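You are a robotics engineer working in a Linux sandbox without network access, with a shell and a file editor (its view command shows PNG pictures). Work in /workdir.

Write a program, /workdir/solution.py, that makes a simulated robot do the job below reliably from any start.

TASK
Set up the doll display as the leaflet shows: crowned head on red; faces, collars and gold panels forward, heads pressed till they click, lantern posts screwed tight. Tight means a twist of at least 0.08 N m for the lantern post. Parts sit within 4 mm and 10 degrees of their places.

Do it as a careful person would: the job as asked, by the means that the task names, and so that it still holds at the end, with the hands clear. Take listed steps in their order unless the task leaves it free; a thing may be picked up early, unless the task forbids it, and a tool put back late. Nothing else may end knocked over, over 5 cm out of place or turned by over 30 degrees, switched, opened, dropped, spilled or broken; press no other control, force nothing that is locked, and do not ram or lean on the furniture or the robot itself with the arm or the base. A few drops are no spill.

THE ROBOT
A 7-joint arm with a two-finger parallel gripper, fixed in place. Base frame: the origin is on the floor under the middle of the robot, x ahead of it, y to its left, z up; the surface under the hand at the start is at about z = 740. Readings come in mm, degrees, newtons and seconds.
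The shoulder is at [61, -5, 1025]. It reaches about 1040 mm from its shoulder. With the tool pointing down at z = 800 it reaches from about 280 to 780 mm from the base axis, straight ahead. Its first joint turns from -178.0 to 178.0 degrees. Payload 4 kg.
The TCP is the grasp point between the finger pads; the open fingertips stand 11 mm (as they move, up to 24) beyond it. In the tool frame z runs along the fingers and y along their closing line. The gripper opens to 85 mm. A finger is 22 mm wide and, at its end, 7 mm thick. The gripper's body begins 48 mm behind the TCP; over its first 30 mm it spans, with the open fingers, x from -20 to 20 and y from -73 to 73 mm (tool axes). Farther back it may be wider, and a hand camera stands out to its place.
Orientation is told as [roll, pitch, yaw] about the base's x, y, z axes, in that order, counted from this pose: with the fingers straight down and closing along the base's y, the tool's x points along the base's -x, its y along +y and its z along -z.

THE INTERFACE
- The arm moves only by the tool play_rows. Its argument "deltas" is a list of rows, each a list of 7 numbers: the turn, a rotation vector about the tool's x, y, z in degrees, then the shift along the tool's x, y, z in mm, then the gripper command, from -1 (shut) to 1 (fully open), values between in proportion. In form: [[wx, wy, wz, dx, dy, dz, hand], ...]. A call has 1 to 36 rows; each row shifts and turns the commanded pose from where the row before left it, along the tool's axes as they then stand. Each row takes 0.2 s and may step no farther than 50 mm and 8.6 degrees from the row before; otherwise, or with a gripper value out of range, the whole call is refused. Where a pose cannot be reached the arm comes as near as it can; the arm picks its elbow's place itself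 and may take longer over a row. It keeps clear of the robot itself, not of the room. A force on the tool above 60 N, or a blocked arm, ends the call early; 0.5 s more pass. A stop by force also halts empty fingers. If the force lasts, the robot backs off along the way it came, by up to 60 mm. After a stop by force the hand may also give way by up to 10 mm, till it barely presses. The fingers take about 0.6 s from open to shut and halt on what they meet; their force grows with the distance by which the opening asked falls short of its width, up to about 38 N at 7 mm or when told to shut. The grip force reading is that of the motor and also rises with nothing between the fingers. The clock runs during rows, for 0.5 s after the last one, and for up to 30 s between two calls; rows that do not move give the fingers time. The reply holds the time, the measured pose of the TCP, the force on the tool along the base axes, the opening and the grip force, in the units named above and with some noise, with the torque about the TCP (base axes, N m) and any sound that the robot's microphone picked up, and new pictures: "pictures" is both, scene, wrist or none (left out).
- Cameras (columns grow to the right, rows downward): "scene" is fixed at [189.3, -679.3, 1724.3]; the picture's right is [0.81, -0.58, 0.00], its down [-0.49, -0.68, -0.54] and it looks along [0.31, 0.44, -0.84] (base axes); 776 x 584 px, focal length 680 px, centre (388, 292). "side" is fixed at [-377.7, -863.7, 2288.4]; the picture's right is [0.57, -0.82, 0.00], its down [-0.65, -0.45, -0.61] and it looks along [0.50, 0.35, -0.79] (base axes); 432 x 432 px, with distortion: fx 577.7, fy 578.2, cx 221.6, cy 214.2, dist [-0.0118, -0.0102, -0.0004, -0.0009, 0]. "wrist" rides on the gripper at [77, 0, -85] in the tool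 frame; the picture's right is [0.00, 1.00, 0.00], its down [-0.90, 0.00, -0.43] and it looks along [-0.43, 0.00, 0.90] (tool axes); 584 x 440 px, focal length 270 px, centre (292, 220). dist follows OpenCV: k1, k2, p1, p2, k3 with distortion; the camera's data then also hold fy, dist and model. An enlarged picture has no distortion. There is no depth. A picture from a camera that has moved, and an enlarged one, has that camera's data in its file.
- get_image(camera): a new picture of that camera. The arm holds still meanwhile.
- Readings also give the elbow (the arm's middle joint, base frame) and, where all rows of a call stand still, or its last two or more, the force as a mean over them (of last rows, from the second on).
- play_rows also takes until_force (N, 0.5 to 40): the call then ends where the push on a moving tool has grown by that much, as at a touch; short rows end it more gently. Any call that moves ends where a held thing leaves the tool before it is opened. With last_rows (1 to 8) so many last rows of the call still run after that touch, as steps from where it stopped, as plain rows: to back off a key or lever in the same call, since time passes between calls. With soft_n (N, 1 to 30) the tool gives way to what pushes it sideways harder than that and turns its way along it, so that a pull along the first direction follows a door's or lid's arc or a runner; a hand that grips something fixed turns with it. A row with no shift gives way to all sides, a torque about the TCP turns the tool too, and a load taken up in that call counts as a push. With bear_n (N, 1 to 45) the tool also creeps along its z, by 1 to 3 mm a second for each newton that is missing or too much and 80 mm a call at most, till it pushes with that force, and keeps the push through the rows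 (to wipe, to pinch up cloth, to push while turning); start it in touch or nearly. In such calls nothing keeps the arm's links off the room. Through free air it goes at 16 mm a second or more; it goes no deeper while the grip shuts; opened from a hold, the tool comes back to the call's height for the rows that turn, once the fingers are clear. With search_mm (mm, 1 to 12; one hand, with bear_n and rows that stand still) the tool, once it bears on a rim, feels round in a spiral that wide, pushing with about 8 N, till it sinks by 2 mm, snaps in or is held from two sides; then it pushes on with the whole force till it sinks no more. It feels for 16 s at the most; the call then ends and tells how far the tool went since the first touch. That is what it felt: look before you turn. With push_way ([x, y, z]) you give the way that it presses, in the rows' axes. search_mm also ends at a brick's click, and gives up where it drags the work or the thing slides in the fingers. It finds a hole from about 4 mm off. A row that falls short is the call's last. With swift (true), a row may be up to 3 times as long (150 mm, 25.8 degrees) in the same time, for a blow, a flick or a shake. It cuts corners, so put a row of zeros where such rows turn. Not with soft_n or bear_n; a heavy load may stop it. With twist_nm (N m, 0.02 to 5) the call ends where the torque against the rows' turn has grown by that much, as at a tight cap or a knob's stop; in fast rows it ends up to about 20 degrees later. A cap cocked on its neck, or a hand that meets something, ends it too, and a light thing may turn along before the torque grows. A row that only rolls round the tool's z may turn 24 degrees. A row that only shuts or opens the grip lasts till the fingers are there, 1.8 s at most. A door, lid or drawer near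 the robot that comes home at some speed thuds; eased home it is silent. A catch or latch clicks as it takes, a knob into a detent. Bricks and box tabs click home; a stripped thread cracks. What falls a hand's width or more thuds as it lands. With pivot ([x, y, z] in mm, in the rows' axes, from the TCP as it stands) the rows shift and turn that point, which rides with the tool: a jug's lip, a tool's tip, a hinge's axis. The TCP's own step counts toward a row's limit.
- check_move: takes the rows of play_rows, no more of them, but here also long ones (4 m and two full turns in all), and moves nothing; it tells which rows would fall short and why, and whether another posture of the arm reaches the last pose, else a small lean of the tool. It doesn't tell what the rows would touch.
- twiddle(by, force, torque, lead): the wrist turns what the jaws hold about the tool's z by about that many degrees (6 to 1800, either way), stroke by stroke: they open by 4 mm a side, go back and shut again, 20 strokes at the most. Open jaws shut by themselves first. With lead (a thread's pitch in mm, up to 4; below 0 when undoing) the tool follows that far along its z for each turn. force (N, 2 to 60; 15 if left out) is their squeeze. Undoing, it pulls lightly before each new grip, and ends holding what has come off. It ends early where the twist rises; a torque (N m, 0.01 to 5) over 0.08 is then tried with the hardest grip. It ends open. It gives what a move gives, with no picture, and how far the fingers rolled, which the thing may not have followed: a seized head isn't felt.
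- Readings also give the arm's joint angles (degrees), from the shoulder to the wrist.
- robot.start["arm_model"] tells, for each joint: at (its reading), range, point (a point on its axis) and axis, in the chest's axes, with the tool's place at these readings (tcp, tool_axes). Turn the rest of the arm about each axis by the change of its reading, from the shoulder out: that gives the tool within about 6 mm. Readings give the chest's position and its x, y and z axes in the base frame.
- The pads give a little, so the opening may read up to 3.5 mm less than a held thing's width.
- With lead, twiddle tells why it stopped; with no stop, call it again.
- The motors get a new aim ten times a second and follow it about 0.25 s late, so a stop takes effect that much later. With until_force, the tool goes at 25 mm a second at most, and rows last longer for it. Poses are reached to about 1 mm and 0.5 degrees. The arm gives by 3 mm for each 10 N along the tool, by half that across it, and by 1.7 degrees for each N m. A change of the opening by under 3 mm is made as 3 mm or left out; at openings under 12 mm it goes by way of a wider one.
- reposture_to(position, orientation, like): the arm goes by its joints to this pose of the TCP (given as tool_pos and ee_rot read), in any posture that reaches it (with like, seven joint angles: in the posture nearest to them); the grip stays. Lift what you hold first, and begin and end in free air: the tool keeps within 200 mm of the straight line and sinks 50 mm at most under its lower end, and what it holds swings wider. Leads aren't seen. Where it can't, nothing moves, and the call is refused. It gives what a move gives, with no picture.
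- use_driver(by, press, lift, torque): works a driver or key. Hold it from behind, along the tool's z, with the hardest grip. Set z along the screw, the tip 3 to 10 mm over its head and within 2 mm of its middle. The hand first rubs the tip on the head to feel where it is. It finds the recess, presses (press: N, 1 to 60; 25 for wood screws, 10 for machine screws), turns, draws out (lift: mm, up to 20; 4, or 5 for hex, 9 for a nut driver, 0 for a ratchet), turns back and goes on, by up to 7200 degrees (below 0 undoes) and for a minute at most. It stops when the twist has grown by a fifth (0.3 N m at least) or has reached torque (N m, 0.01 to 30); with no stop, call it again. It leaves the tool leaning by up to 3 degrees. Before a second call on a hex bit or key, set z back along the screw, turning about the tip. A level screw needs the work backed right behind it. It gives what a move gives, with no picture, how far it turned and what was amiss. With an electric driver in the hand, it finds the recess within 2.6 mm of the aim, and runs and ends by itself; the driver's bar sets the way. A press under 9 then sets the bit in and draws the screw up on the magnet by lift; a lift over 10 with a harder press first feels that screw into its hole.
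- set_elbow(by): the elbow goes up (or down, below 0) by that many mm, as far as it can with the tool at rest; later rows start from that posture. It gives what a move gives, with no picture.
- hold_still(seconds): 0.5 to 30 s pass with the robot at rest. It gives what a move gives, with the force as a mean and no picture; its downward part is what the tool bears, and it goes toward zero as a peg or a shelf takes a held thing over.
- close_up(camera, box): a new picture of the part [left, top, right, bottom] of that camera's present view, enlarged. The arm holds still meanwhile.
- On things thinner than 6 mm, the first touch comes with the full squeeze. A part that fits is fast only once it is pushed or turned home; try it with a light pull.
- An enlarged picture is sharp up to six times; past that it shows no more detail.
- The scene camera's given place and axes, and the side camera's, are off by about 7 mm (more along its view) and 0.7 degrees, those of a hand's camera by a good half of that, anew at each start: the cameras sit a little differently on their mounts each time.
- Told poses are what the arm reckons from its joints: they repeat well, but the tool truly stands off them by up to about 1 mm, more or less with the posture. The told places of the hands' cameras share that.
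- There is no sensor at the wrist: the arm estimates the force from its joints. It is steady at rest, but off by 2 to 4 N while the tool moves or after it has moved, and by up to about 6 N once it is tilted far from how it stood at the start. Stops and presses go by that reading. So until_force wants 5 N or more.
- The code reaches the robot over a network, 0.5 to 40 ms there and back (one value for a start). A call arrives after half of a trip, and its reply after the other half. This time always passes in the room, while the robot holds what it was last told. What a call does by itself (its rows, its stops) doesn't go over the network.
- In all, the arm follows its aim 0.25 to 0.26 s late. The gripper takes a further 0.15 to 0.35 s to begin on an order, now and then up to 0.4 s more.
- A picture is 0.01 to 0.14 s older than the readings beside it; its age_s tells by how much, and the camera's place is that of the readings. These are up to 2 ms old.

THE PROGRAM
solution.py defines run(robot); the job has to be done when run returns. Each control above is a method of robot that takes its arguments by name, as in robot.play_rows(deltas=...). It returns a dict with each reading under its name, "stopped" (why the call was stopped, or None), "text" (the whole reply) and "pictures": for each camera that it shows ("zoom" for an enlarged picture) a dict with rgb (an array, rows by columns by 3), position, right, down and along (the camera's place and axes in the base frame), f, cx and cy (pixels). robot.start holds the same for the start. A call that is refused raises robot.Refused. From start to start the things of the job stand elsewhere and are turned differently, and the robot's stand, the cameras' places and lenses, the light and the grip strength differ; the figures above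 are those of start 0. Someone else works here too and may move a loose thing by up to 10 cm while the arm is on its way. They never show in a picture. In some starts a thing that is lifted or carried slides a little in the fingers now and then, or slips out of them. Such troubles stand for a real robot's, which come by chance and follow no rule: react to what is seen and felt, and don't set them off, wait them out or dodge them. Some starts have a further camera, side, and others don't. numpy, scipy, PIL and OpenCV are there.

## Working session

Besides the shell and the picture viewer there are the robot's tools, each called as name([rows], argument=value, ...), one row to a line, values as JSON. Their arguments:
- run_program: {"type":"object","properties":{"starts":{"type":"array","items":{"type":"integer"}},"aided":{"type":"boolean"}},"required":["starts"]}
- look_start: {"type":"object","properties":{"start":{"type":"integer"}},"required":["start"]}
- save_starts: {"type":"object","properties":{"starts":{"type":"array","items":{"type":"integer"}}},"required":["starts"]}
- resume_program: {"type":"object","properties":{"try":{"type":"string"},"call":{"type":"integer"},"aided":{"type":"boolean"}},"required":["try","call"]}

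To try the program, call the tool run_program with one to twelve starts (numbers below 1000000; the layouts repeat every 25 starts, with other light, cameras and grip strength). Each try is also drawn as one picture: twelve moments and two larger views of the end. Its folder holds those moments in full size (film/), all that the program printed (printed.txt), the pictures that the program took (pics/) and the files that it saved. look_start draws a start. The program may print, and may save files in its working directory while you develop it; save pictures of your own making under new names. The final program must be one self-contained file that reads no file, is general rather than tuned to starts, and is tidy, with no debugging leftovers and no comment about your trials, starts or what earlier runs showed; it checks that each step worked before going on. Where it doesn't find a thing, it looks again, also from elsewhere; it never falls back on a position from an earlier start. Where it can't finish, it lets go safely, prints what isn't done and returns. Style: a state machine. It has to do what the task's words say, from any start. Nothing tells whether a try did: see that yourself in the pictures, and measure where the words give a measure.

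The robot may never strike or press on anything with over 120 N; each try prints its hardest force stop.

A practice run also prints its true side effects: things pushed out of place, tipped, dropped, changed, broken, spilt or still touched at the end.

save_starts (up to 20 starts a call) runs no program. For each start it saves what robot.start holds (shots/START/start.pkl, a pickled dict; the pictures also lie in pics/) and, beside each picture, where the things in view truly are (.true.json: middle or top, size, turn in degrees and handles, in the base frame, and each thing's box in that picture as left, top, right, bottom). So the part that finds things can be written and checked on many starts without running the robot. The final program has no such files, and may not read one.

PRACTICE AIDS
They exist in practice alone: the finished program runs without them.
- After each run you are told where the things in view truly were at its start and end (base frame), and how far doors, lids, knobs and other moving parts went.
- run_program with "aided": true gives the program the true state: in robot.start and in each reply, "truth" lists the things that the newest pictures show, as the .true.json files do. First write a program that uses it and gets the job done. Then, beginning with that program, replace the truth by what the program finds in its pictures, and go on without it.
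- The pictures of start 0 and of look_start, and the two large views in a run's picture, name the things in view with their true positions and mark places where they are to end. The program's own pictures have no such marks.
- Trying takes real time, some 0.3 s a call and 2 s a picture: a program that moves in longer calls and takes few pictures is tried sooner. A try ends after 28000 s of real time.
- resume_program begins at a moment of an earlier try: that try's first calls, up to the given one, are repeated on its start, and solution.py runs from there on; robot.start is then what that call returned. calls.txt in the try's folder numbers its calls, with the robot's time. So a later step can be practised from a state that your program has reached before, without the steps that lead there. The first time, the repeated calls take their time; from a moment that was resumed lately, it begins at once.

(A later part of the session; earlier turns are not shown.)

run_program(starts=[100,101,102,103,104,105,106,108,110,112,113,114])

```text
start 100: the program ran to its end; ended at 922 s after 580 calls; force stops 0; side effects: none; picture: runs/030_start100/film.png
truly, at the start (base frame, mm): doll plinth middle [561.0, -25.0, 768.0], turned -93.0 degrees; screen panel middle [524.0, 215.0, 806.0], turned -91.0 degrees; screen panel middle [574.0, 215.0, 806.0], turned -91.0 degrees; screen panel middle [624.0, 214.0, 806.0], turned -91.0 degrees; rush mat middle [399.0, -148.0, 747.0], turned -124.0 degrees; blue doll body middle [461.0, 369.0, 761.0], turned -107.0 degrees; tree tub middle [471.0, -246.0, 753.0], turned -126.0 degrees; green toy tree middle [642.0, -446.0, 775.0], turned 40.0 degrees; lantern globe middle [743.0, -135.0, 757.0], turned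 59.0 degrees; rush mat middle [373.0, 174.0, 747.0], turned -149.0 degrees; red doll body middle [612.0, 368.0, 761.0], turned -112.0 degrees; tree tub middle [379.0, -289.0, 753.0], turned -85.0 degrees; pink toy tree middle [413.0, -52.0, 775.0], turned 61.0 degrees; lantern globe middle [341.0, -32.0, 757.0], turned -2.0 degrees; capped doll head middle [447.0, -441.0, 754.0], turned 18.0 degrees; lantern post middle [643.0, -355.0, 752.0], turned 171.0 degrees
truly, at the end (base frame, mm): doll plinth middle [562.0, -10.0, 768.0], turned -95.0 degrees; screen panel middle [610.0, -104.0, 826.0], turned -115.0 degrees; screen panel middle [634.0, -17.0, 826.0], turned -95.0 degrees; screen panel middle [626.0, 73.0, 826.0], turned -75.0 degrees; rush mat middle [574.0, 31.0, 771.0], turned -95.0 degrees; blue doll body middle [574.0, 31.0, 799.0], turned -95.0 degrees; tree tub middle [510.0, 77.0, 777.0], turned -93.0 degrees; green toy tree middle [510.0, 78.0, 809.0], turned 164.0 degrees; lantern globe middle [566.0, 123.0, 845.0], turned 102.0 degrees; rush mat middle [567.0, -52.0, 771.0], turned 85.0 degrees; red doll body middle [566.0, -53.0, 799.0], turned -96.0 degrees; tree tub middle [495.0, -86.0, 777.0], turned -59.0 degrees; pink toy tree middle [495.0, -86.0, 809.0], turned 64.0 degrees; lantern globe middle [542.0, -142.0, 845.0], turned -67.0 degrees; capped doll head middle [574.0, 31.0, 840.0], turned -95.0 degrees; lantern post middle [567.0, 123.0, 806.0], turned -103.0 degrees
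lantern post: the hand was stopped as it turned
The display is set up.

start 101: the program ran to its end; ended at 811 s after 521 calls; force stops 0; side effects: none; picture: runs/030_start101/film.png
truly, at the start (base frame, mm): doll plinth middle [582.0, 120.0, 768.0], turned -89.0 degrees; screen panel middle [660.0, 386.0, 806.0], turned -106.0 degrees; screen panel middle [708.0, 373.0, 806.0], turned -106.0 degrees; screen panel middle [756.0, 359.0, 806.0], turned -106.0 degrees; rush mat middle [518.0, 449.0, 747.0], turned -138.0 degrees; blue doll body middle [469.0, 357.0, 761.0], turned -150.0 degrees; tree tub middle [442.0, 119.0, 753.0], turned 95.0 degrees; green toy tree middle [464.0, -340.0, 775.0], turned 54.0 degrees; lantern globe middle [362.0, -47.0, 757.0], turned 1.0 degrees; rush mat middle [383.0, 254.0, 747.0], turned 30.0 degrees; red doll body middle [350.0, 355.0, 761.0], turned -130.0 degrees; tree tub middle [434.0, -178.0, 753.0], turned -170.0 degrees; pink toy tree middle [640.0, -247.0, 775.0], turned 126.0 degrees; lantern globe middle [439.0, -113.0, 757.0], turned 149.0 degrees; capped doll head middle [726.0, 119.0, 754.0], turned 80.0 degrees; lantern post middle [555.0, -293.0, 752.0], turned -80.0 degrees
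truly, at the end (base frame, mm): doll plinth middle [581.0, 120.0, 768.0], turned -90.0 degrees; screen panel middle [638.0, 31.0, 826.0], turned -110.0 degrees; screen panel middle [653.0, 120.0, 826.0], turned -89.0 degrees; screen panel middle [634.0, 207.0, 827.0], turned -70.0 degrees; rush mat middle [589.0, 162.0, 771.0], turned -90.0 degrees; blue doll body middle [589.0, 162.0, 799.0], turned -95.0 degrees; tree tub middle [522.0, 37.0, 777.0], turned 77.0 degrees; green toy tree middle [520.0, 202.0, 809.0], turned 112.0 degrees; lantern globe middle [574.0, -14.0, 845.0], turned -17.0 degrees; rush mat middle [590.0, 78.0, 771.0], turned 91.0 degrees; red doll body middle [589.0, 78.0, 799.0], turned -90.0 degrees; tree tub middle [520.0, 201.0, 777.0], turned -106.0 degrees; pink toy tree middle [522.0, 37.0, 809.0], turned 151.0 degrees; lantern globe middle [572.0, 252.0, 845.0], turned -164.0 degrees; capped doll head middle [589.0, 162.0, 840.0], turned -97.0 degrees; lantern post middle [572.0, 252.0, 806.0], turned 114.0 degrees
The display is set up.

start 102: the program ran to its end; ended at 869 s after 557 calls; force stops 0; side effects: none; picture: runs/030_start102/film.png
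truly, at the start (base frame, mm): doll plinth middle [595.0, 244.0, 768.0], turned 179.0 degrees; screen panel middle [563.0, 456.0, 806.0], turned -109.0 degrees; screen panel middle [610.0, 440.0, 806.0], turned -109.0 degrees; screen panel middle [658.0, 424.0, 806.0], turned -109.0 degrees; rush mat middle [367.0, 215.0, 747.0], turned -6.0 degrees; blue doll body middle [373.0, 325.0, 761.0], turned 78.0 degrees; tree tub middle [378.0, 16.0, 753.0], turned -103.0 degrees; green toy tree middle [528.0, 94.0, 775.0], turned 115.0 degrees; lantern globe middle [408.0, -68.0, 757.0], turned 133.0 degrees; rush mat middle [461.0, 563.0, 747.0], turned -40.0 degrees; red doll body middle [437.0, 425.0, 761.0], turned -9.0 degrees; tree tub middle [415.0, -298.0, 753.0], turned 137.0 degrees; pink toy tree middle [453.0, 9.0, 775.0], turned -34.0 degrees; lantern globe middle [434.0, -181.0, 757.0], turned 45.0 degrees; capped doll head middle [512.0, 26.0, 754.0], turned 51.0 degrees; lantern post middle [609.0, -202.0, 752.0], turned -91.0 degrees
truly, at the end (base frame, mm): doll plinth middle [593.0, 244.0, 768.0], turned 178.0 degrees; screen panel middle [503.0, 191.0, 826.0], turned 158.0 degrees; screen panel middle [591.0, 172.0, 826.0], turned 179.0 degrees; screen panel middle [680.0, 185.0, 826.0], turned -162.0 degrees; rush mat middle [551.0, 237.0, 771.0], turned -1.0 degrees; blue doll body middle [635.0, 235.0, 799.0], turned 177.0 degrees; tree tub middle [513.0, 306.0, 777.0], turned -53.0 degrees; green toy tree middle [677.0, 301.0, 809.0], turned 107.0 degrees; lantern globe middle [461.0, 255.0, 845.0], turned 154.0 degrees; rush mat middle [635.0, 234.0, 771.0], turned 178.0 degrees; red doll body middle [551.0, 237.0, 799.0], turned 178.0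 degrees; tree tub middle [677.0, 301.0, 777.0], turned -155.0 degrees; pink toy tree middle [512.0, 307.0, 809.0], turned 26.0 degrees; lantern globe middle [727.0, 248.0, 845.0], turned 180.0 degrees; capped doll head middle [635.0, 234.0, 840.0], turned 178.0 degrees; lantern post middle [726.0, 248.0, 806.0], turned -92.0 degrees
tub: the fingers did not close on it as they should
the tub has been moved
The display is set up.

start 103: the program ran to its end; ended at 814 s after 500 calls; force stops 0; side effects: none; picture: runs/030_start103/film.png
truly, at the start (base frame, mm): doll plinth middle [412.0, 379.0, 768.0], turned -44.0 degrees; screen panel middle [199.0, 545.0, 806.0], turned -23.0 degrees; screen panel middle [218.0, 591.0, 806.0], turned -23.0 degrees; screen panel middle [237.0, 637.0, 806.0], turned -23.0 degrees; rush mat middle [538.0, 615.0, 747.0], turned 108.0 degrees; blue doll body middle [254.0, 310.0, 761.0], turned 166.0 degrees; tree tub middle [604.0, -41.0, 753.0], turned 4.0 degrees; green toy tree middle [709.0, 116.0, 775.0], turned 100.0 degrees; lantern globe middle [494.0, 37.0, 757.0], turned -153.0 degrees; rush mat middle [57.0, 557.0, 747.0], turned 45.0 degrees; red doll body middle [185.0, 404.0, 761.0], turned 122.0 degrees; tree tub middle [336.0, 141.0, 753.0], turned 73.0 degrees; pink toy tree middle [646.0, 338.0, 775.0], turned -167.0 degrees; lantern globe middle [285.0, 218.0, 757.0], turned -78.0 degrees; capped doll head middle [509.0, 183.0, 754.0], turned 111.0 degrees; lantern post middle [401.0, 195.0, 752.0], turned 163.0 degrees
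truly, at the end (base frame, mm): doll plinth middle [412.0, 379.0, 768.0], turned -44.0 degrees; screen panel middle [515.0, 358.0, 826.0], turned -64.0 degrees; screen panel middle [463.0, 431.0, 826.0], turned -44.0 degrees; screen panel middle [388.0, 480.0, 826.0], turned -23.0 degrees; rush mat middle [388.0, 414.0, 771.0], turned 136.0 degrees; blue doll body middle [388.0, 414.0, 799.0], turned -43.0 degrees; tree tub middle [312.0, 393.0, 777.0], turned 69.0 degrees; green toy tree middle [312.0, 393.0, 809.0], turned 140.0 degrees; lantern globe middle [311.0, 465.0, 845.0], turned -95.0 degrees; rush mat middle [449.0, 355.0, 771.0], turned -44.0 degrees; red doll body middle [448.0, 356.0, 799.0], turned -44.0 degrees; tree tub middle [430.0, 279.0, 777.0], turned 85.0 degrees; pink toy tree middle [430.0, 278.0, 809.0], turned -157.0 degrees; lantern globe middle [503.0, 281.0, 845.0], turned -53.0 degrees; capped doll head middle [388.0, 414.0, 840.0], turned -43.0 degrees; lantern post middle [311.0, 465.0, 806.0], turned -44.0 degrees
The display is set up.

start 104: the program ran to its end; ended at 824 s after 542 calls; force stops 0; side effects: none; picture: runs/030_start104/film.png
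truly, at the start (base frame, mm): doll plinth middle [605.0, 120.0, 768.0], turned -90.0 degrees; screen panel middle [561.0, 355.0, 806.0], turned -83.0 degrees; screen panel middle [610.0, 361.0, 806.0], turned -83.0 degrees; screen panel middle [660.0, 367.0, 806.0], turned -83.0 degrees; rush mat middle [459.0, 201.0, 747.0], turned -12.0 degrees; blue doll body middle [412.0, 471.0, 761.0], turned -85.0 degrees; tree tub middle [374.0, -99.0, 753.0], turned -83.0 degrees; green toy tree middle [768.0, 2.0, 775.0], turned -60.0 degrees; lantern globe middle [763.0, -142.0, 757.0], turned 91.0 degrees; rush mat middle [530.0, 497.0, 747.0], turned 177.0 degrees; red doll body middle [660.0, 487.0, 761.0], turned -91.0 degrees; tree tub middle [453.0, -117.0, 753.0], turned -105.0 degrees; pink toy tree middle [754.0, 216.0, 775.0], turned -105.0 degrees; lantern globe middle [417.0, -18.0, 757.0], turned -134.0 degrees; capped doll head middle [506.0, -293.0, 754.0], turned 170.0 degrees; lantern post middle [633.0, -232.0, 752.0], turned -15.0 degrees
truly, at the end (base frame, mm): doll plinth middle [604.0, 120.0, 768.0], turned -90.0 degrees; screen panel middle [658.0, 32.0, 827.0], turned -110.0 degrees; screen panel middle [676.0, 119.0, 826.0], turned -90.0 degrees; screen panel middle [663.0, 209.0, 827.0], turned -70.0 degrees; rush mat middle [612.0, 78.0, 771.0], turned 90.0 degrees; blue doll body middle [613.0, 162.0, 799.0], turned -90.0 degrees; tree tub middle [544.0, 38.0, 777.0], turned -61.0 degrees; green toy tree middle [545.0, 202.0, 809.0], turned 14.0 degrees; lantern globe middle [596.0, 253.0, 845.0], turned 146.0 degrees; rush mat middle [613.0, 162.0, 771.0], turned -90.0 degrees; red doll body middle [612.0, 78.0, 799.0], turned -90.0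 degrees; tree tub middle [545.0, 202.0, 777.0], turned -60.0 degrees; pink toy tree middle [544.0, 39.0, 809.0], turned -157.0 degrees; lantern globe middle [596.0, -13.0, 845.0], turned -97.0 degrees; capped doll head middle [613.0, 162.0, 840.0], turned -88.0 degrees; lantern post middle [596.0, 253.0, 806.0], turned -55.0 degrees
The display is set up.

start 105: the program ran to its end; ended at 819 s after 528 calls; force stops 0; side effects: none; picture: runs/030_start105/film.png
truly, at the start (base frame, mm): doll plinth middle [560.0, 82.0, 768.0], turned -89.0 degrees; screen panel middle [511.0, 323.0, 806.0], turned -84.0 degrees; screen panel middle [561.0, 328.0, 806.0], turned -84.0 degrees; screen panel middle [610.0, 333.0, 806.0], turned -84.0 degrees; rush mat middle [611.0, 479.0, 747.0], turned -44.0 degrees; blue doll body middle [336.0, 340.0, 761.0], turned 2.0 degrees; tree tub middle [349.0, 63.0, 753.0], turned -90.0 degrees; green toy tree middle [698.0, -153.0, 775.0], turned 31.0 degrees; lantern globe middle [394.0, 4.0, 757.0], turned -15.0 degrees; rush mat middle [474.0, 496.0, 747.0], turned -128.0 degrees; red doll body middle [387.0, 220.0, 761.0], turned 103.0 degrees; tree tub middle [494.0, -223.0, 753.0], turned -160.0 degrees; pink toy tree middle [706.0, -47.0, 775.0], turned 56.0 degrees; lantern globe middle [558.0, -293.0, 757.0], turned -133.0 degrees; capped doll head middle [387.0, -399.0, 754.0], turned -128.0 degrees; lantern post middle [384.0, -158.0, 751.0], turned 143.0 degrees
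truly, at the end (base frame, mm): doll plinth middle [559.0, 81.0, 768.0], turned -89.0 degrees; screen panel middle [616.0, -6.0, 826.0], turned -109.0 degrees; screen panel middle [631.0, 82.0, 826.0], turned -89.0 degrees; screen panel middle [614.0, 171.0, 826.0], turned -69.0 degrees; rush mat middle [566.0, 124.0, 771.0], turned -89.0 degrees; blue doll body middle [566.0, 124.0, 799.0], turned -90.0 degrees; tree tub middle [500.0, -2.0, 777.0], turned -125.0 degrees; green toy tree middle [498.0, 163.0, 809.0], turned 71.0 degrees; lantern globe middle [552.0, -52.0, 845.0], turned -3.0 degrees; rush mat middle [568.0, 39.0, 771.0], turned -89.0 degrees; red doll body middle [567.0, 39.0, 799.0], turned -89.0 degrees; tree tub middle [498.0, 163.0, 777.0], turned -105.0 degrees; pink toy tree middle [501.0, -2.0, 809.0], turned 60.0 degrees; lantern globe middle [549.0, 214.0, 845.0], turned -75.0 degrees; capped doll head middle [566.0, 124.0, 840.0], turned -95.0 degrees; lantern post middle [553.0, -52.0, 806.0], turned -98.0 degrees
capped head: it slipped out of the fingers
The display is set up.

start 106: the program ran to its end; ended at 933 s after 597 calls; force stops 0; side effects: none; picture: runs/030_start106/film.png
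truly, at the start (base frame, mm): doll plinth middle [695.0, 178.0, 768.0], turned -168.0 degrees; screen panel middle [537.0, 401.0, 806.0], turned -87.0 degrees; screen panel middle [587.0, 403.0, 806.0], turned -87.0 degrees; screen panel middle [637.0, 405.0, 806.0], turned -87.0 degrees; rush mat middle [811.0, 412.0, 747.0], turned 119.0 degrees; blue doll body middle [696.0, 512.0, 761.0], turned 177.0 degrees; tree tub middle [570.0, -257.0, 753.0], turned 17.0 degrees; green toy tree middle [678.0, -251.0, 775.0], turned 96.0 degrees; lantern globe middle [438.0, -86.0, 757.0], turned -128.0 degrees; rush mat middle [429.0, 468.0, 747.0], turned 28.0 degrees; red doll body middle [648.0, 0.0, 761.0], turned -155.0 degrees; tree tub middle [518.0, -102.0, 753.0], turned -129.0 degrees; pink toy tree middle [385.0, 70.0, 775.0], turned -177.0 degrees; lantern globe middle [470.0, -322.0, 757.0], turned -151.0 degrees; capped doll head middle [482.0, 18.0, 754.0], turned 67.0 degrees; lantern post middle [504.0, -216.0, 752.0], turned -83.0 degrees
truly, at the end (base frame, mm): doll plinth middle [694.0, 179.0, 768.0], turned -168.0 degrees; screen panel middle [619.0, 106.0, 826.0], turned 172.0 degrees; screen panel middle [708.0, 108.0, 826.0], turned -168.0 degrees; screen panel middle [791.0, 141.0, 826.0], turned -148.0 degrees; rush mat middle [737.0, 179.0, 771.0], turned -168.0 degrees; blue doll body middle [736.0, 179.0, 799.0], turned -168.0 degrees; tree tub middle [763.0, 254.0, 777.0], turned 9.0 degrees; green toy tree middle [763.0, 254.0, 809.0], turned 93.0 degrees; lantern globe middle [562.0, 160.0, 845.0], turned -63.0 degrees; rush mat middle [655.0, 162.0, 771.0], turned -169.0 degrees; red doll body middle [654.0, 162.0, 799.0], turned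 -174.0 degrees; tree tub middle [602.0, 221.0, 777.0], turned -98.0 degrees; pink toy tree middle [602.0, 221.0, 809.0], turned -115.0 degrees; lantern globe middle [823.0, 213.0, 845.0], turned -171.0 degrees; capped doll head middle [737.0, 180.0, 840.0], turned -166.0 degrees; lantern post middle [823.0, 213.0, 806.0], turned 144.0 degrees
mat: it slipped out of the fingers
The display is set up.

start 108: the program ran to its end; ended at 421 s after 301 calls; force stops 0; side effects: none; picture: runs/030_start108/film.png
truly, at the start (base frame, mm): doll plinth middle [484.0, 301.0, 768.0], turned -45.0 degrees; screen panel middle [255.0, 453.0, 806.0], turned -35.0 degrees; screen panel middle [284.0, 493.0, 806.0], turned -35.0 degrees; screen panel middle [313.0, 534.0, 806.0], turned -35.0 degrees; rush mat middle [617.0, 574.0, 747.0], turned -104.0 degrees; blue doll body middle [268.0, 329.0, 761.0], turned 41.0 degrees; tree tub middle [669.0, 447.0, 753.0], turned 28.0 degrees; green toy tree middle [613.0, 417.0, 775.0], turned 35.0 degrees; lantern globe middle [294.0, 214.0, 757.0], turned 65.0 degrees; rush mat middle [138.0, 559.0, 747.0], turned 29.0 degrees; red doll body middle [415.0, 78.0, 761.0], turned -99.0 degrees; tree tub middle [723.0, -26.0, 753.0], turned -80.0 degrees; pink toy tree middle [591.0, 77.0, 775.0], turned -116.0 degrees; lantern globe middle [529.0, 42.0, 757.0], turned -51.0 degrees; capped doll head middle [500.0, 98.0, 754.0], turned -4.0 degrees; lantern post middle [508.0, -29.0, 752.0], turned -154.0 degrees
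truly, at the end (base frame, mm): doll plinth middle [484.0, 301.0, 768.0], turned -45.0 degrees; screen panel middle [255.0, 453.0, 806.0], turned -35.0 degrees; screen panel middle [284.0, 493.0, 806.0], turned -35.0 degrees; screen panel middle [313.0, 534.0, 806.0], turned -35.0 degrees; rush mat middle [617.0, 574.0, 747.0], turned -104.0 degrees; blue doll body middle [268.0, 329.0, 761.0], turned 41.0 degrees; tree tub middle [384.0, 316.0, 777.0], turned 113.0 degrees; green toy tree middle [613.0, 417.0, 775.0], turned 35.0 degrees; lantern globe middle [294.0, 214.0, 757.0], turned 65.0 degrees; rush mat middle [138.0, 559.0, 747.0], turned 29.0 degrees; red doll body middle [415.0, 78.0, 761.0], turned -99.0 degrees; tree tub middle [723.0, -26.0, 753.0], turned -80.0 degrees; pink toy tree middle [591.0, 77.0, 775.0], turned -116.0 degrees; lantern globe middle [529.0, 42.0, 757.0], turned -51.0 degrees; capped doll head middle [500.0, 98.0, 754.0], turned -4.0 degrees; lantern post middle [508.0, -29.0, 752.0], turned -154.0 degrees
tub: it or the plinth was not found
tub: it or the plinth was not found
tub: it or the plinth was not found
tub: it or the plinth was not found
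tub: it or the plinth was not found
tub: it or the plinth was not found
tub: it or the plinth was not found
tub: it or the plinth was not found
tub: it or the plinth was not found
tub: it or the plinth was not found
Not done: tub, lantern post, lantern post, mat, mat, blue body, red body, capped head, crowned head, lantern globe, lantern globe, green tree, pink tree, screen panel, screen panel, screen panel

start 110: the program ran to its end; ended at 898 s after 560 calls; force stops 0; side effects: none; picture: runs/030_start110/film.png
truly, at the start (base frame, mm): doll plinth middle [555.0, 120.0, 768.0], turned -90.0 degrees; screen panel middle [588.0, 382.0, 806.0], turned -92.0 degrees; screen panel middle [637.0, 380.0, 806.0], turned -92.0 degrees; screen panel middle [687.0, 377.0, 806.0], turned -92.0 degrees; rush mat middle [430.0, 497.0, 747.0], turned 170.0 degrees; blue doll body middle [341.0, 111.0, 761.0], turned 117.0 degrees; tree tub middle [394.0, 238.0, 753.0], turned -95.0 degrees; green toy tree middle [755.0, 98.0, 775.0], turned -173.0 degrees; lantern globe middle [576.0, -257.0, 757.0], turned 102.0 degrees; rush mat middle [367.0, 331.0, 747.0], turned 134.0 degrees; red doll body middle [712.0, 201.0, 761.0], turned 50.0 degrees; tree tub middle [707.0, -175.0, 753.0], turned -54.0 degrees; pink toy tree middle [383.0, -35.0, 775.0], turned -103.0 degrees; lantern globe middle [350.0, -220.0, 757.0], turned 104.0 degrees; capped doll head middle [518.0, -155.0, 754.0], turned -162.0 degrees; lantern post middle [420.0, 40.0, 751.0], turned 120.0 degrees
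truly, at the end (base frame, mm): doll plinth middle [555.0, 119.0, 768.0], turned -91.0 degrees; screen panel middle [610.0, 30.0, 826.0], turned -110.0 degrees; screen panel middle [627.0, 118.0, 826.0], turned -91.0 degrees; screen panel middle [612.0, 207.0, 826.0], turned -71.0 degrees; rush mat middle [563.0, 162.0, 771.0], turned -91.0 degrees; blue doll body middle [563.0, 161.0, 799.0], turned -92.0 degrees; tree tub middle [494.0, 38.0, 777.0], turned -123.0 degrees; green toy tree middle [496.0, 202.0, 809.0], turned -148.0 degrees; lantern globe middle [548.0, 253.0, 845.0], turned 163.0 degrees; rush mat middle [563.0, 77.0, 771.0], turned 90.0 degrees; red doll body middle [563.0, 78.0, 799.0], turned -91.0 degrees; tree tub middle [496.0, 202.0, 777.0], turned -17.0 degrees; pink toy tree middle [494.0, 38.0, 809.0], turned -94.0 degrees; lantern globe middle [545.0, -13.0, 845.0], turned 137.0 degrees; capped doll head middle [563.0, 161.0, 840.0], turned -91.0 degrees; lantern post middle [545.0, -14.0, 806.0], turned 101.0 degrees
The display is set up.

start 112: the program ran to its end; ended at 929 s after 590 calls; force stops 0; side effects: none; picture: runs/030_start112/film.png
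truly, at the start (base frame, mm): doll plinth middle [612.0, 32.0, 768.0], turned -89.0 degrees; screen panel middle [458.0, 282.0, 806.0], turned -81.0 degrees; screen panel middle [507.0, 290.0, 806.0], turned -81.0 degrees; screen panel middle [557.0, 297.0, 806.0], turned -81.0 degrees; rush mat middle [442.0, -65.0, 747.0], turned 73.0 degrees; blue doll body middle [778.0, 67.0, 761.0], turned 20.0 degrees; tree tub middle [421.0, 37.0, 753.0], turned 149.0 degrees; green toy tree middle [779.0, -34.0, 775.0], turned -49.0 degrees; lantern globe middle [423.0, -253.0, 757.0], turned 138.0 degrees; rush mat middle [680.0, 255.0, 747.0], turned 133.0 degrees; red doll body middle [539.0, 489.0, 761.0], turned -93.0 degrees; tree tub middle [545.0, -378.0, 753.0], turned 30.0 degrees; pink toy tree middle [751.0, -135.0, 775.0], turned 171.0 degrees; lantern globe middle [498.0, -271.0, 757.0], turned -177.0 degrees; capped doll head middle [726.0, -392.0, 754.0], turned -60.0 degrees; lantern post middle [442.0, -407.0, 752.0], turned -170.0 degrees
truly, at the end (base frame, mm): doll plinth middle [612.0, 33.0, 768.0], turned -89.0 degrees; screen panel middle [667.0, -53.0, 827.0], turned -109.0 degrees; screen panel middle [684.0, 34.0, 826.0], turned -89.0 degrees; screen panel middle [668.0, 123.0, 827.0], turned -69.0 degrees; rush mat middle [622.0, -9.0, 771.0], turned -89.0 degrees; blue doll body middle [620.0, 74.0, 799.0], turned -89.0 degrees; tree tub middle [555.0, -51.0, 777.0], turned 147.0 degrees; green toy tree middle [550.0, 113.0, 809.0], turned 26.0 degrees; lantern globe middle [608.0, -100.0, 845.0], turned 164.0 degrees; rush mat middle [619.0, 75.0, 771.0], turned -88.0 degrees; red doll body middle [621.0, -9.0, 799.0], turned -88.0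 degrees; tree tub middle [550.0, 113.0, 777.0], turned 94.0 degrees; pink toy tree middle [555.0, -51.0, 809.0], turned 173.0 degrees; lantern globe middle [601.0, 165.0, 845.0], turned -124.0 degrees; capped doll head middle [620.0, 75.0, 840.0], turned -89.0 degrees; lantern post middle [607.0, -100.0, 806.0], turned -124.0 degrees
the tub has been moved
The display is set up.

start 113: the program ran to its end; ended at 835 s after 523 calls; force stops 0; side effects: none; picture: runs/030_start113/film.png
truly, at the start (base frame, mm): doll plinth middle [613.0, 33.0, 768.0], turned -86.0 degrees; screen panel middle [593.0, 286.0, 806.0], turned -98.0 degrees; screen panel middle [643.0, 278.0, 806.0], turned -98.0 degrees; screen panel middle [692.0, 271.0, 806.0], turned -98.0 degrees; rush mat middle [509.0, 305.0, 747.0], turned 52.0 degrees; blue doll body middle [670.0, 397.0, 761.0], turned 143.0 degrees; tree tub middle [379.0, -120.0, 753.0], turned -79.0 degrees; green toy tree middle [500.0, -408.0, 775.0], turned 178.0 degrees; lantern globe middle [408.0, -199.0, 757.0], turned 90.0 degrees; rush mat middle [540.0, 417.0, 747.0], turned -27.0 degrees; red doll body middle [463.0, 203.0, 761.0], turned -3.0 degrees; tree tub middle [461.0, 54.0, 753.0], turned 124.0 degrees; pink toy tree middle [511.0, -313.0, 775.0], turned 4.0 degrees; lantern globe middle [719.0, -400.0, 757.0], turned 73.0 degrees; capped doll head middle [725.0, -325.0, 754.0], turned 149.0 degrees; lantern post middle [475.0, -218.0, 752.0], turned 62.0 degrees
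truly, at the end (base frame, mm): doll plinth middle [613.0, 35.0, 768.0], turned -87.0 degrees; screen panel middle [666.0, 128.0, 827.0], turned -67.0 degrees; screen panel middle [685.0, 40.0, 826.0], turned -87.0 degrees; screen panel middle [671.0, -48.0, 827.0], turned -107.0 degrees; rush mat middle [623.0, -7.0, 771.0], turned -87.0 degrees; blue doll body middle [619.0, 78.0, 799.0], turned -87.0 degrees; tree tub middle [558.0, -50.0, 777.0], turned -71.0 degrees; green toy tree middle [547.0, 114.0, 809.0], turned -126.0 degrees; lantern globe middle [612.0, -98.0, 845.0], turned 112.0 degrees; rush mat middle [618.0, 78.0, 771.0], turned 93.0 degrees; red doll body middle [623.0, -7.0, 799.0], turned -87.0 degrees; tree tub middle [548.0, 114.0, 777.0], turned 128.0 degrees; pink toy tree middle [558.0, -50.0, 809.0], turned 33.0 degrees; lantern globe middle [597.0, 167.0, 845.0], turned 66.0 degrees; capped doll head middle [619.0, 78.0, 840.0], turned -85.0 degrees; lantern post middle [597.0, 168.0, 806.0], turned -75.0 degrees
The display is set up.

start 114: the program ran to its end; ended at 944 s after 596 calls; force stops 0; side effects: none; picture: runs/030_start114/film.png
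truly, at the start (base frame, mm): doll plinth middle [734.0, 67.0, 768.0], turned 168.0 degrees; screen panel middle [584.0, 313.0, 806.0], turned -78.0 degrees; screen panel middle [633.0, 323.0, 806.0], turned -78.0 degrees; screen panel middle [682.0, 333.0, 806.0], turned -78.0 degrees; rush mat middle [426.0, 153.0, 747.0], turned -150.0 degrees; blue doll body middle [413.0, 35.0, 761.0], turned -165.0 degrees; tree tub middle [465.0, -229.0, 753.0], turned -5.0 degrees; green toy tree middle [470.0, -295.0, 775.0], turned 32.0 degrees; lantern globe middle [593.0, -294.0, 757.0], turned -60.0 degrees; rush mat middle [777.0, 380.0, 747.0], turned 88.0 degrees; red doll body middle [458.0, 409.0, 761.0], turned 76.0 degrees; tree tub middle [672.0, -315.0, 753.0], turned 59.0 degrees; pink toy tree middle [516.0, -157.0, 775.0], turned -155.0 degrees; lantern globe middle [392.0, -84.0, 757.0], turned -118.0 degrees; capped doll head middle [773.0, -141.0, 754.0], turned 108.0 degrees; lantern post middle [541.0, -397.0, 752.0], turned 163.0 degrees
truly, at the end (base frame, mm): doll plinth middle [733.0, 69.0, 768.0], turned 168.0 degrees; screen panel middle [634.0, 33.0, 826.0], turned 148.0 degrees; screen panel middle [718.0, 1.0, 827.0], turned 168.0 degrees; screen panel middle [806.0, -2.0, 827.0], turned -172.0 degrees; rush mat middle [690.0, 70.0, 771.0], turned 168.0 degrees; blue doll body middle [772.0, 52.0, 799.0], turned 167.0 degrees; tree tub middle [665.0, 145.0, 777.0], turned 76.0 degrees; green toy tree middle [826.0, 109.0, 809.0], turned -3.0 degrees; lantern globe middle [865.0, 48.0, 845.0], turned -93.0 degrees; rush mat middle [772.0, 52.0, 771.0], turned -12.0 degrees; red doll body middle [690.0, 70.0, 799.0], turned 167.0 degrees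; tree tub middle [826.0, 110.0, 777.0], turned 54.0 degrees; pink toy tree middle [665.0, 144.0, 809.0], turned 37.0 degrees; lantern globe middle [604.0, 105.0, 845.0], turned -52.0 degrees; capped doll head middle [772.0, 52.0, 840.0], turned 167.0 degrees; lantern post middle [864.0, 48.0, 806.0], turned -117.0 degrees
the pink tree has been moved
The display is set up.
```

```bash
cd /workdir; cat dev/brief.sh; head -c 6000 runs/030_start108/log.txt
```

```text
# brief.sh RUN [from] [to] : the log without the routine lines
awk -v a=${2:-0} -v b=${3:-99999} '$1>=a && $1<=b' /workdir/runs/$1/log.txt | grep -v '== \(choose\|plan\|approach\|grip\|carry\|insert\|release\|verify\|recover\)' | grep -v 'play_   F\|set_e\|play_ 9.0\|  fit plinth' | sed -e 's/stopped in row.*//; s/view \[[0-9]*\] moved//; s/q3 .*[0-9]  //; s/Tz [-0-9.]* //; s/  */ /g; s/\[ /[/g; s/play_ //; s/ -\?0\. / 0 /g; s/ -\?0\. / 0 /g' | cut -c1-130
   0     0 == survey tub
   0     0 == unwind tub
   4     4     repos   F [0.0, 1.7, 0.0] Tz -0.17 gap 85.1 q3 2.3 [-2  8  2 92 -2 26  2]  
  34    74   lost ['leaflet', 'tub', 'lantern post'] cpu 23.9 mount [-1.6 -1.7 -7.   0.1 -0.1 -0.1]
  34    74 == search tub
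  36    83     set_e   F [-1.0, 0.8, 0.4] Tz -0.16 gap 85.1 q3 27.8 [-39  20  28  88 -15  50  12]  
  59   107   lost ['leaflet', 'tub', 'lantern post'] cpu 5.6 mount [-1.6 -1.7 -7.   0.1 -0.1 -0.1]
  59   107 == choose 
  59   107 == plan tub
  59   107   plan plinth w 34 gaps (56, 56) cost 1.6 tilt 7 8 cpu 0.1
  59   107 == approach tub
  61   119   best_fit tub q=0.83 view [61] moved [-0.5  0.6 -0.  -0.  -0.   0. ]
  62   119   pinpoint tub q=0.9 view [62] moved [ 0.   0.2 -0.   0.  -0.   0. ]
  62   119 == grip tub
  64   121     play_ 9.0  F [-0.4, 0.8, -0.1] Tz -0.1 gap 56.3 q3 17.2   
  65   123     play_   F [-0.3, 0.6, 2.1] Tz -0.12 gap 33.3 q3 17.3   
  66   125 == carry tub
  68   130   best_fit plinth q=0.79 view [68] moved [-0.2 -0.1 -0.  -0.   0.  -0. ]
  69   130   fit_held tub q=0.88 view [69] moved [ 0.4 -0.7 -0.2  0.9  0.1  0.1]
  69   130 == insert tub
  72   132     play_ 7.0 [ 0.5 -0.3  0.3 -0.1 -0.   0.3] F [-1.1, 0.6, 1.6] Tz 0.12 gap 33.3 q3 -5.9   stopped in row 7: the force on the tool changed by
  72   135 == release tub
  73   135     play_   F [-0.8, 1.1, 0.9] Tz 0.12 gap 56.3 q3 -5.9   
  74   137 == verify tub
  75   137   fit plinth q=0.81 view [75] moved [ 0.1  0.   0.   0.   0.  -0.1]
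  76   137   fit tub q=0.94 view [76] moved [-0.5  0.2  0.4  0.2  0.   0. ]
  76   137 == choose 
  76   137   !! Trouble('it or the plinth was not found') 
  76   137 == recover tub
  76   137 == search tub
  78   143     play_   F [-1.3, 1.5, -0.1] Tz 0.04 gap 85.1 q3 51.7   
  79   144     set_e   F [-1.1, 0.7, -0.8] Tz -0.07 gap 85.1 q3 16.2 [-50  19  16  87  -8  49   7]  
 102   169   lost ['leaflet', 'tub', 'lantern post'] cpu 5.5 mount [-1.6 -1.7 -7.   0.1 -0.1 -0.1]
 102   169 == choose 
 102   169   !! Trouble('it or the plinth was not found') 
 102   169 == recover tub
 102   169 == search tub
 126   198   lost ['leaflet', 'tub', 'lantern post'] cpu 5.5 mount [-1.6 -1.7 -7.   0.1 -0.1 -0.1]
 126   198 == choose 
 126   198   !! Trouble('it or the plinth was not found') 
 126   198 == recover tub
 126   198 == search tub
 128   205     set_e   F [-1.2, 2.2, -0.8] Tz 0.01 gap 85.1 q3 3.9 [-64  20   4  87  -2  49   2]  
 139   219     set_e   F [-1.0, -0.6, 0.6] Tz 0.01 gap 85.1 q3 -35.4 [ 59  23 -35  86  21  51 -16]  
 152   231   lost ['leaflet', 'tub', 'lantern post'] cpu 5.9 mount [-1.6 -1.7 -7.   0.1 -0.1 -0.1]
 152   231 == choose 
 152   231   !! Trouble('it or the plinth was not found') 
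 152   231 == recover tub
 152   231 == search tub
 176   261   lost ['leaflet', 'tub', 'lantern post'] cpu 5.9 mount [-1.6 -1.7 -7.   0.1 -0.1 -0.1]
 176   261 == choose 
 176   261   !! Trouble('it or the plinth was not found') 
 176   261 == recover tub
 176   261 == search tub
 178   268     set_e   F [-1.1, 2.4, -1.8] Tz 0.02 gap 85.1 q3 16.4 [-62  20  16  87  -9  49   7]  
 201   293   lost ['leaflet', 'tub', 'lantern post'] cpu 5.7 mount [-1.6 -1.7 -7.   0.1 -0.1 -0.1]
 201   293 == choose 
 201   293   !! Trouble('it or the plinth was not found') 
 201   293 == recover tub
 201   293 == search tub
 225   322   lost ['leaflet', 'tub', 'lantern post'] cpu 6.0 mount [-1.6 -1.7 -7.   0.1 -0.1 -0.1]
 225   322 == choose 
 225   322   !! Trouble('it or the plinth was not found') 
 225   322 == recover tub
 225   322 == search tub
 227   330     set_e   F [-2.5, 2.5, -0.3] Tz -0.01 gap 85.1 q3 41.4 [-51  22  41  88 -23  52  19]  
 250   353   lost ['leaflet', 'tub', 'lantern post'] cpu 5.8 mount [-1.6 -1.7 -7.   0.1 -0.1 -0.1]
 250   353 == choose 
 250   353   !! Trouble('it or the plinth was not found') 
 250   353 == recover tub
 250   353 == search tub
 252   360     set_e   F [-1.7, 2.0, -0.3] Tz 0.03 gap 85.1 q3 28.3 [-62  20  28  87 -16  50  13]  
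 275   384   lost ['leaflet', 'tub', 'lantern post'] cpu 4.7 mount [-1.6 -1.7 -7.   0.1 -0.1 -0.1]
 275   384 == choose 
 275   384   !! Trouble('it or the plinth was not found') 
 275   384 == recover tub
 275   384 == search tub
 277   390     set_e   F [-0.6, 1.3, -0.3] Tz -0.12 gap 85.1 q3 35.0 [-61  21  35  88 -19  51  16]  
 300   415   lost ['leaflet', 'tub', 'lantern post'] cpu 4.8 mount [-1.6 -1.7 -7.   0.1 -0.1 -0.1]
 300   415 == choose 
 300   415   !! Trouble('it or the plinth was not found') 
 300   415 == give_up tub
 301   421 == report tub
 301   421 end real 522 cpu 82
```

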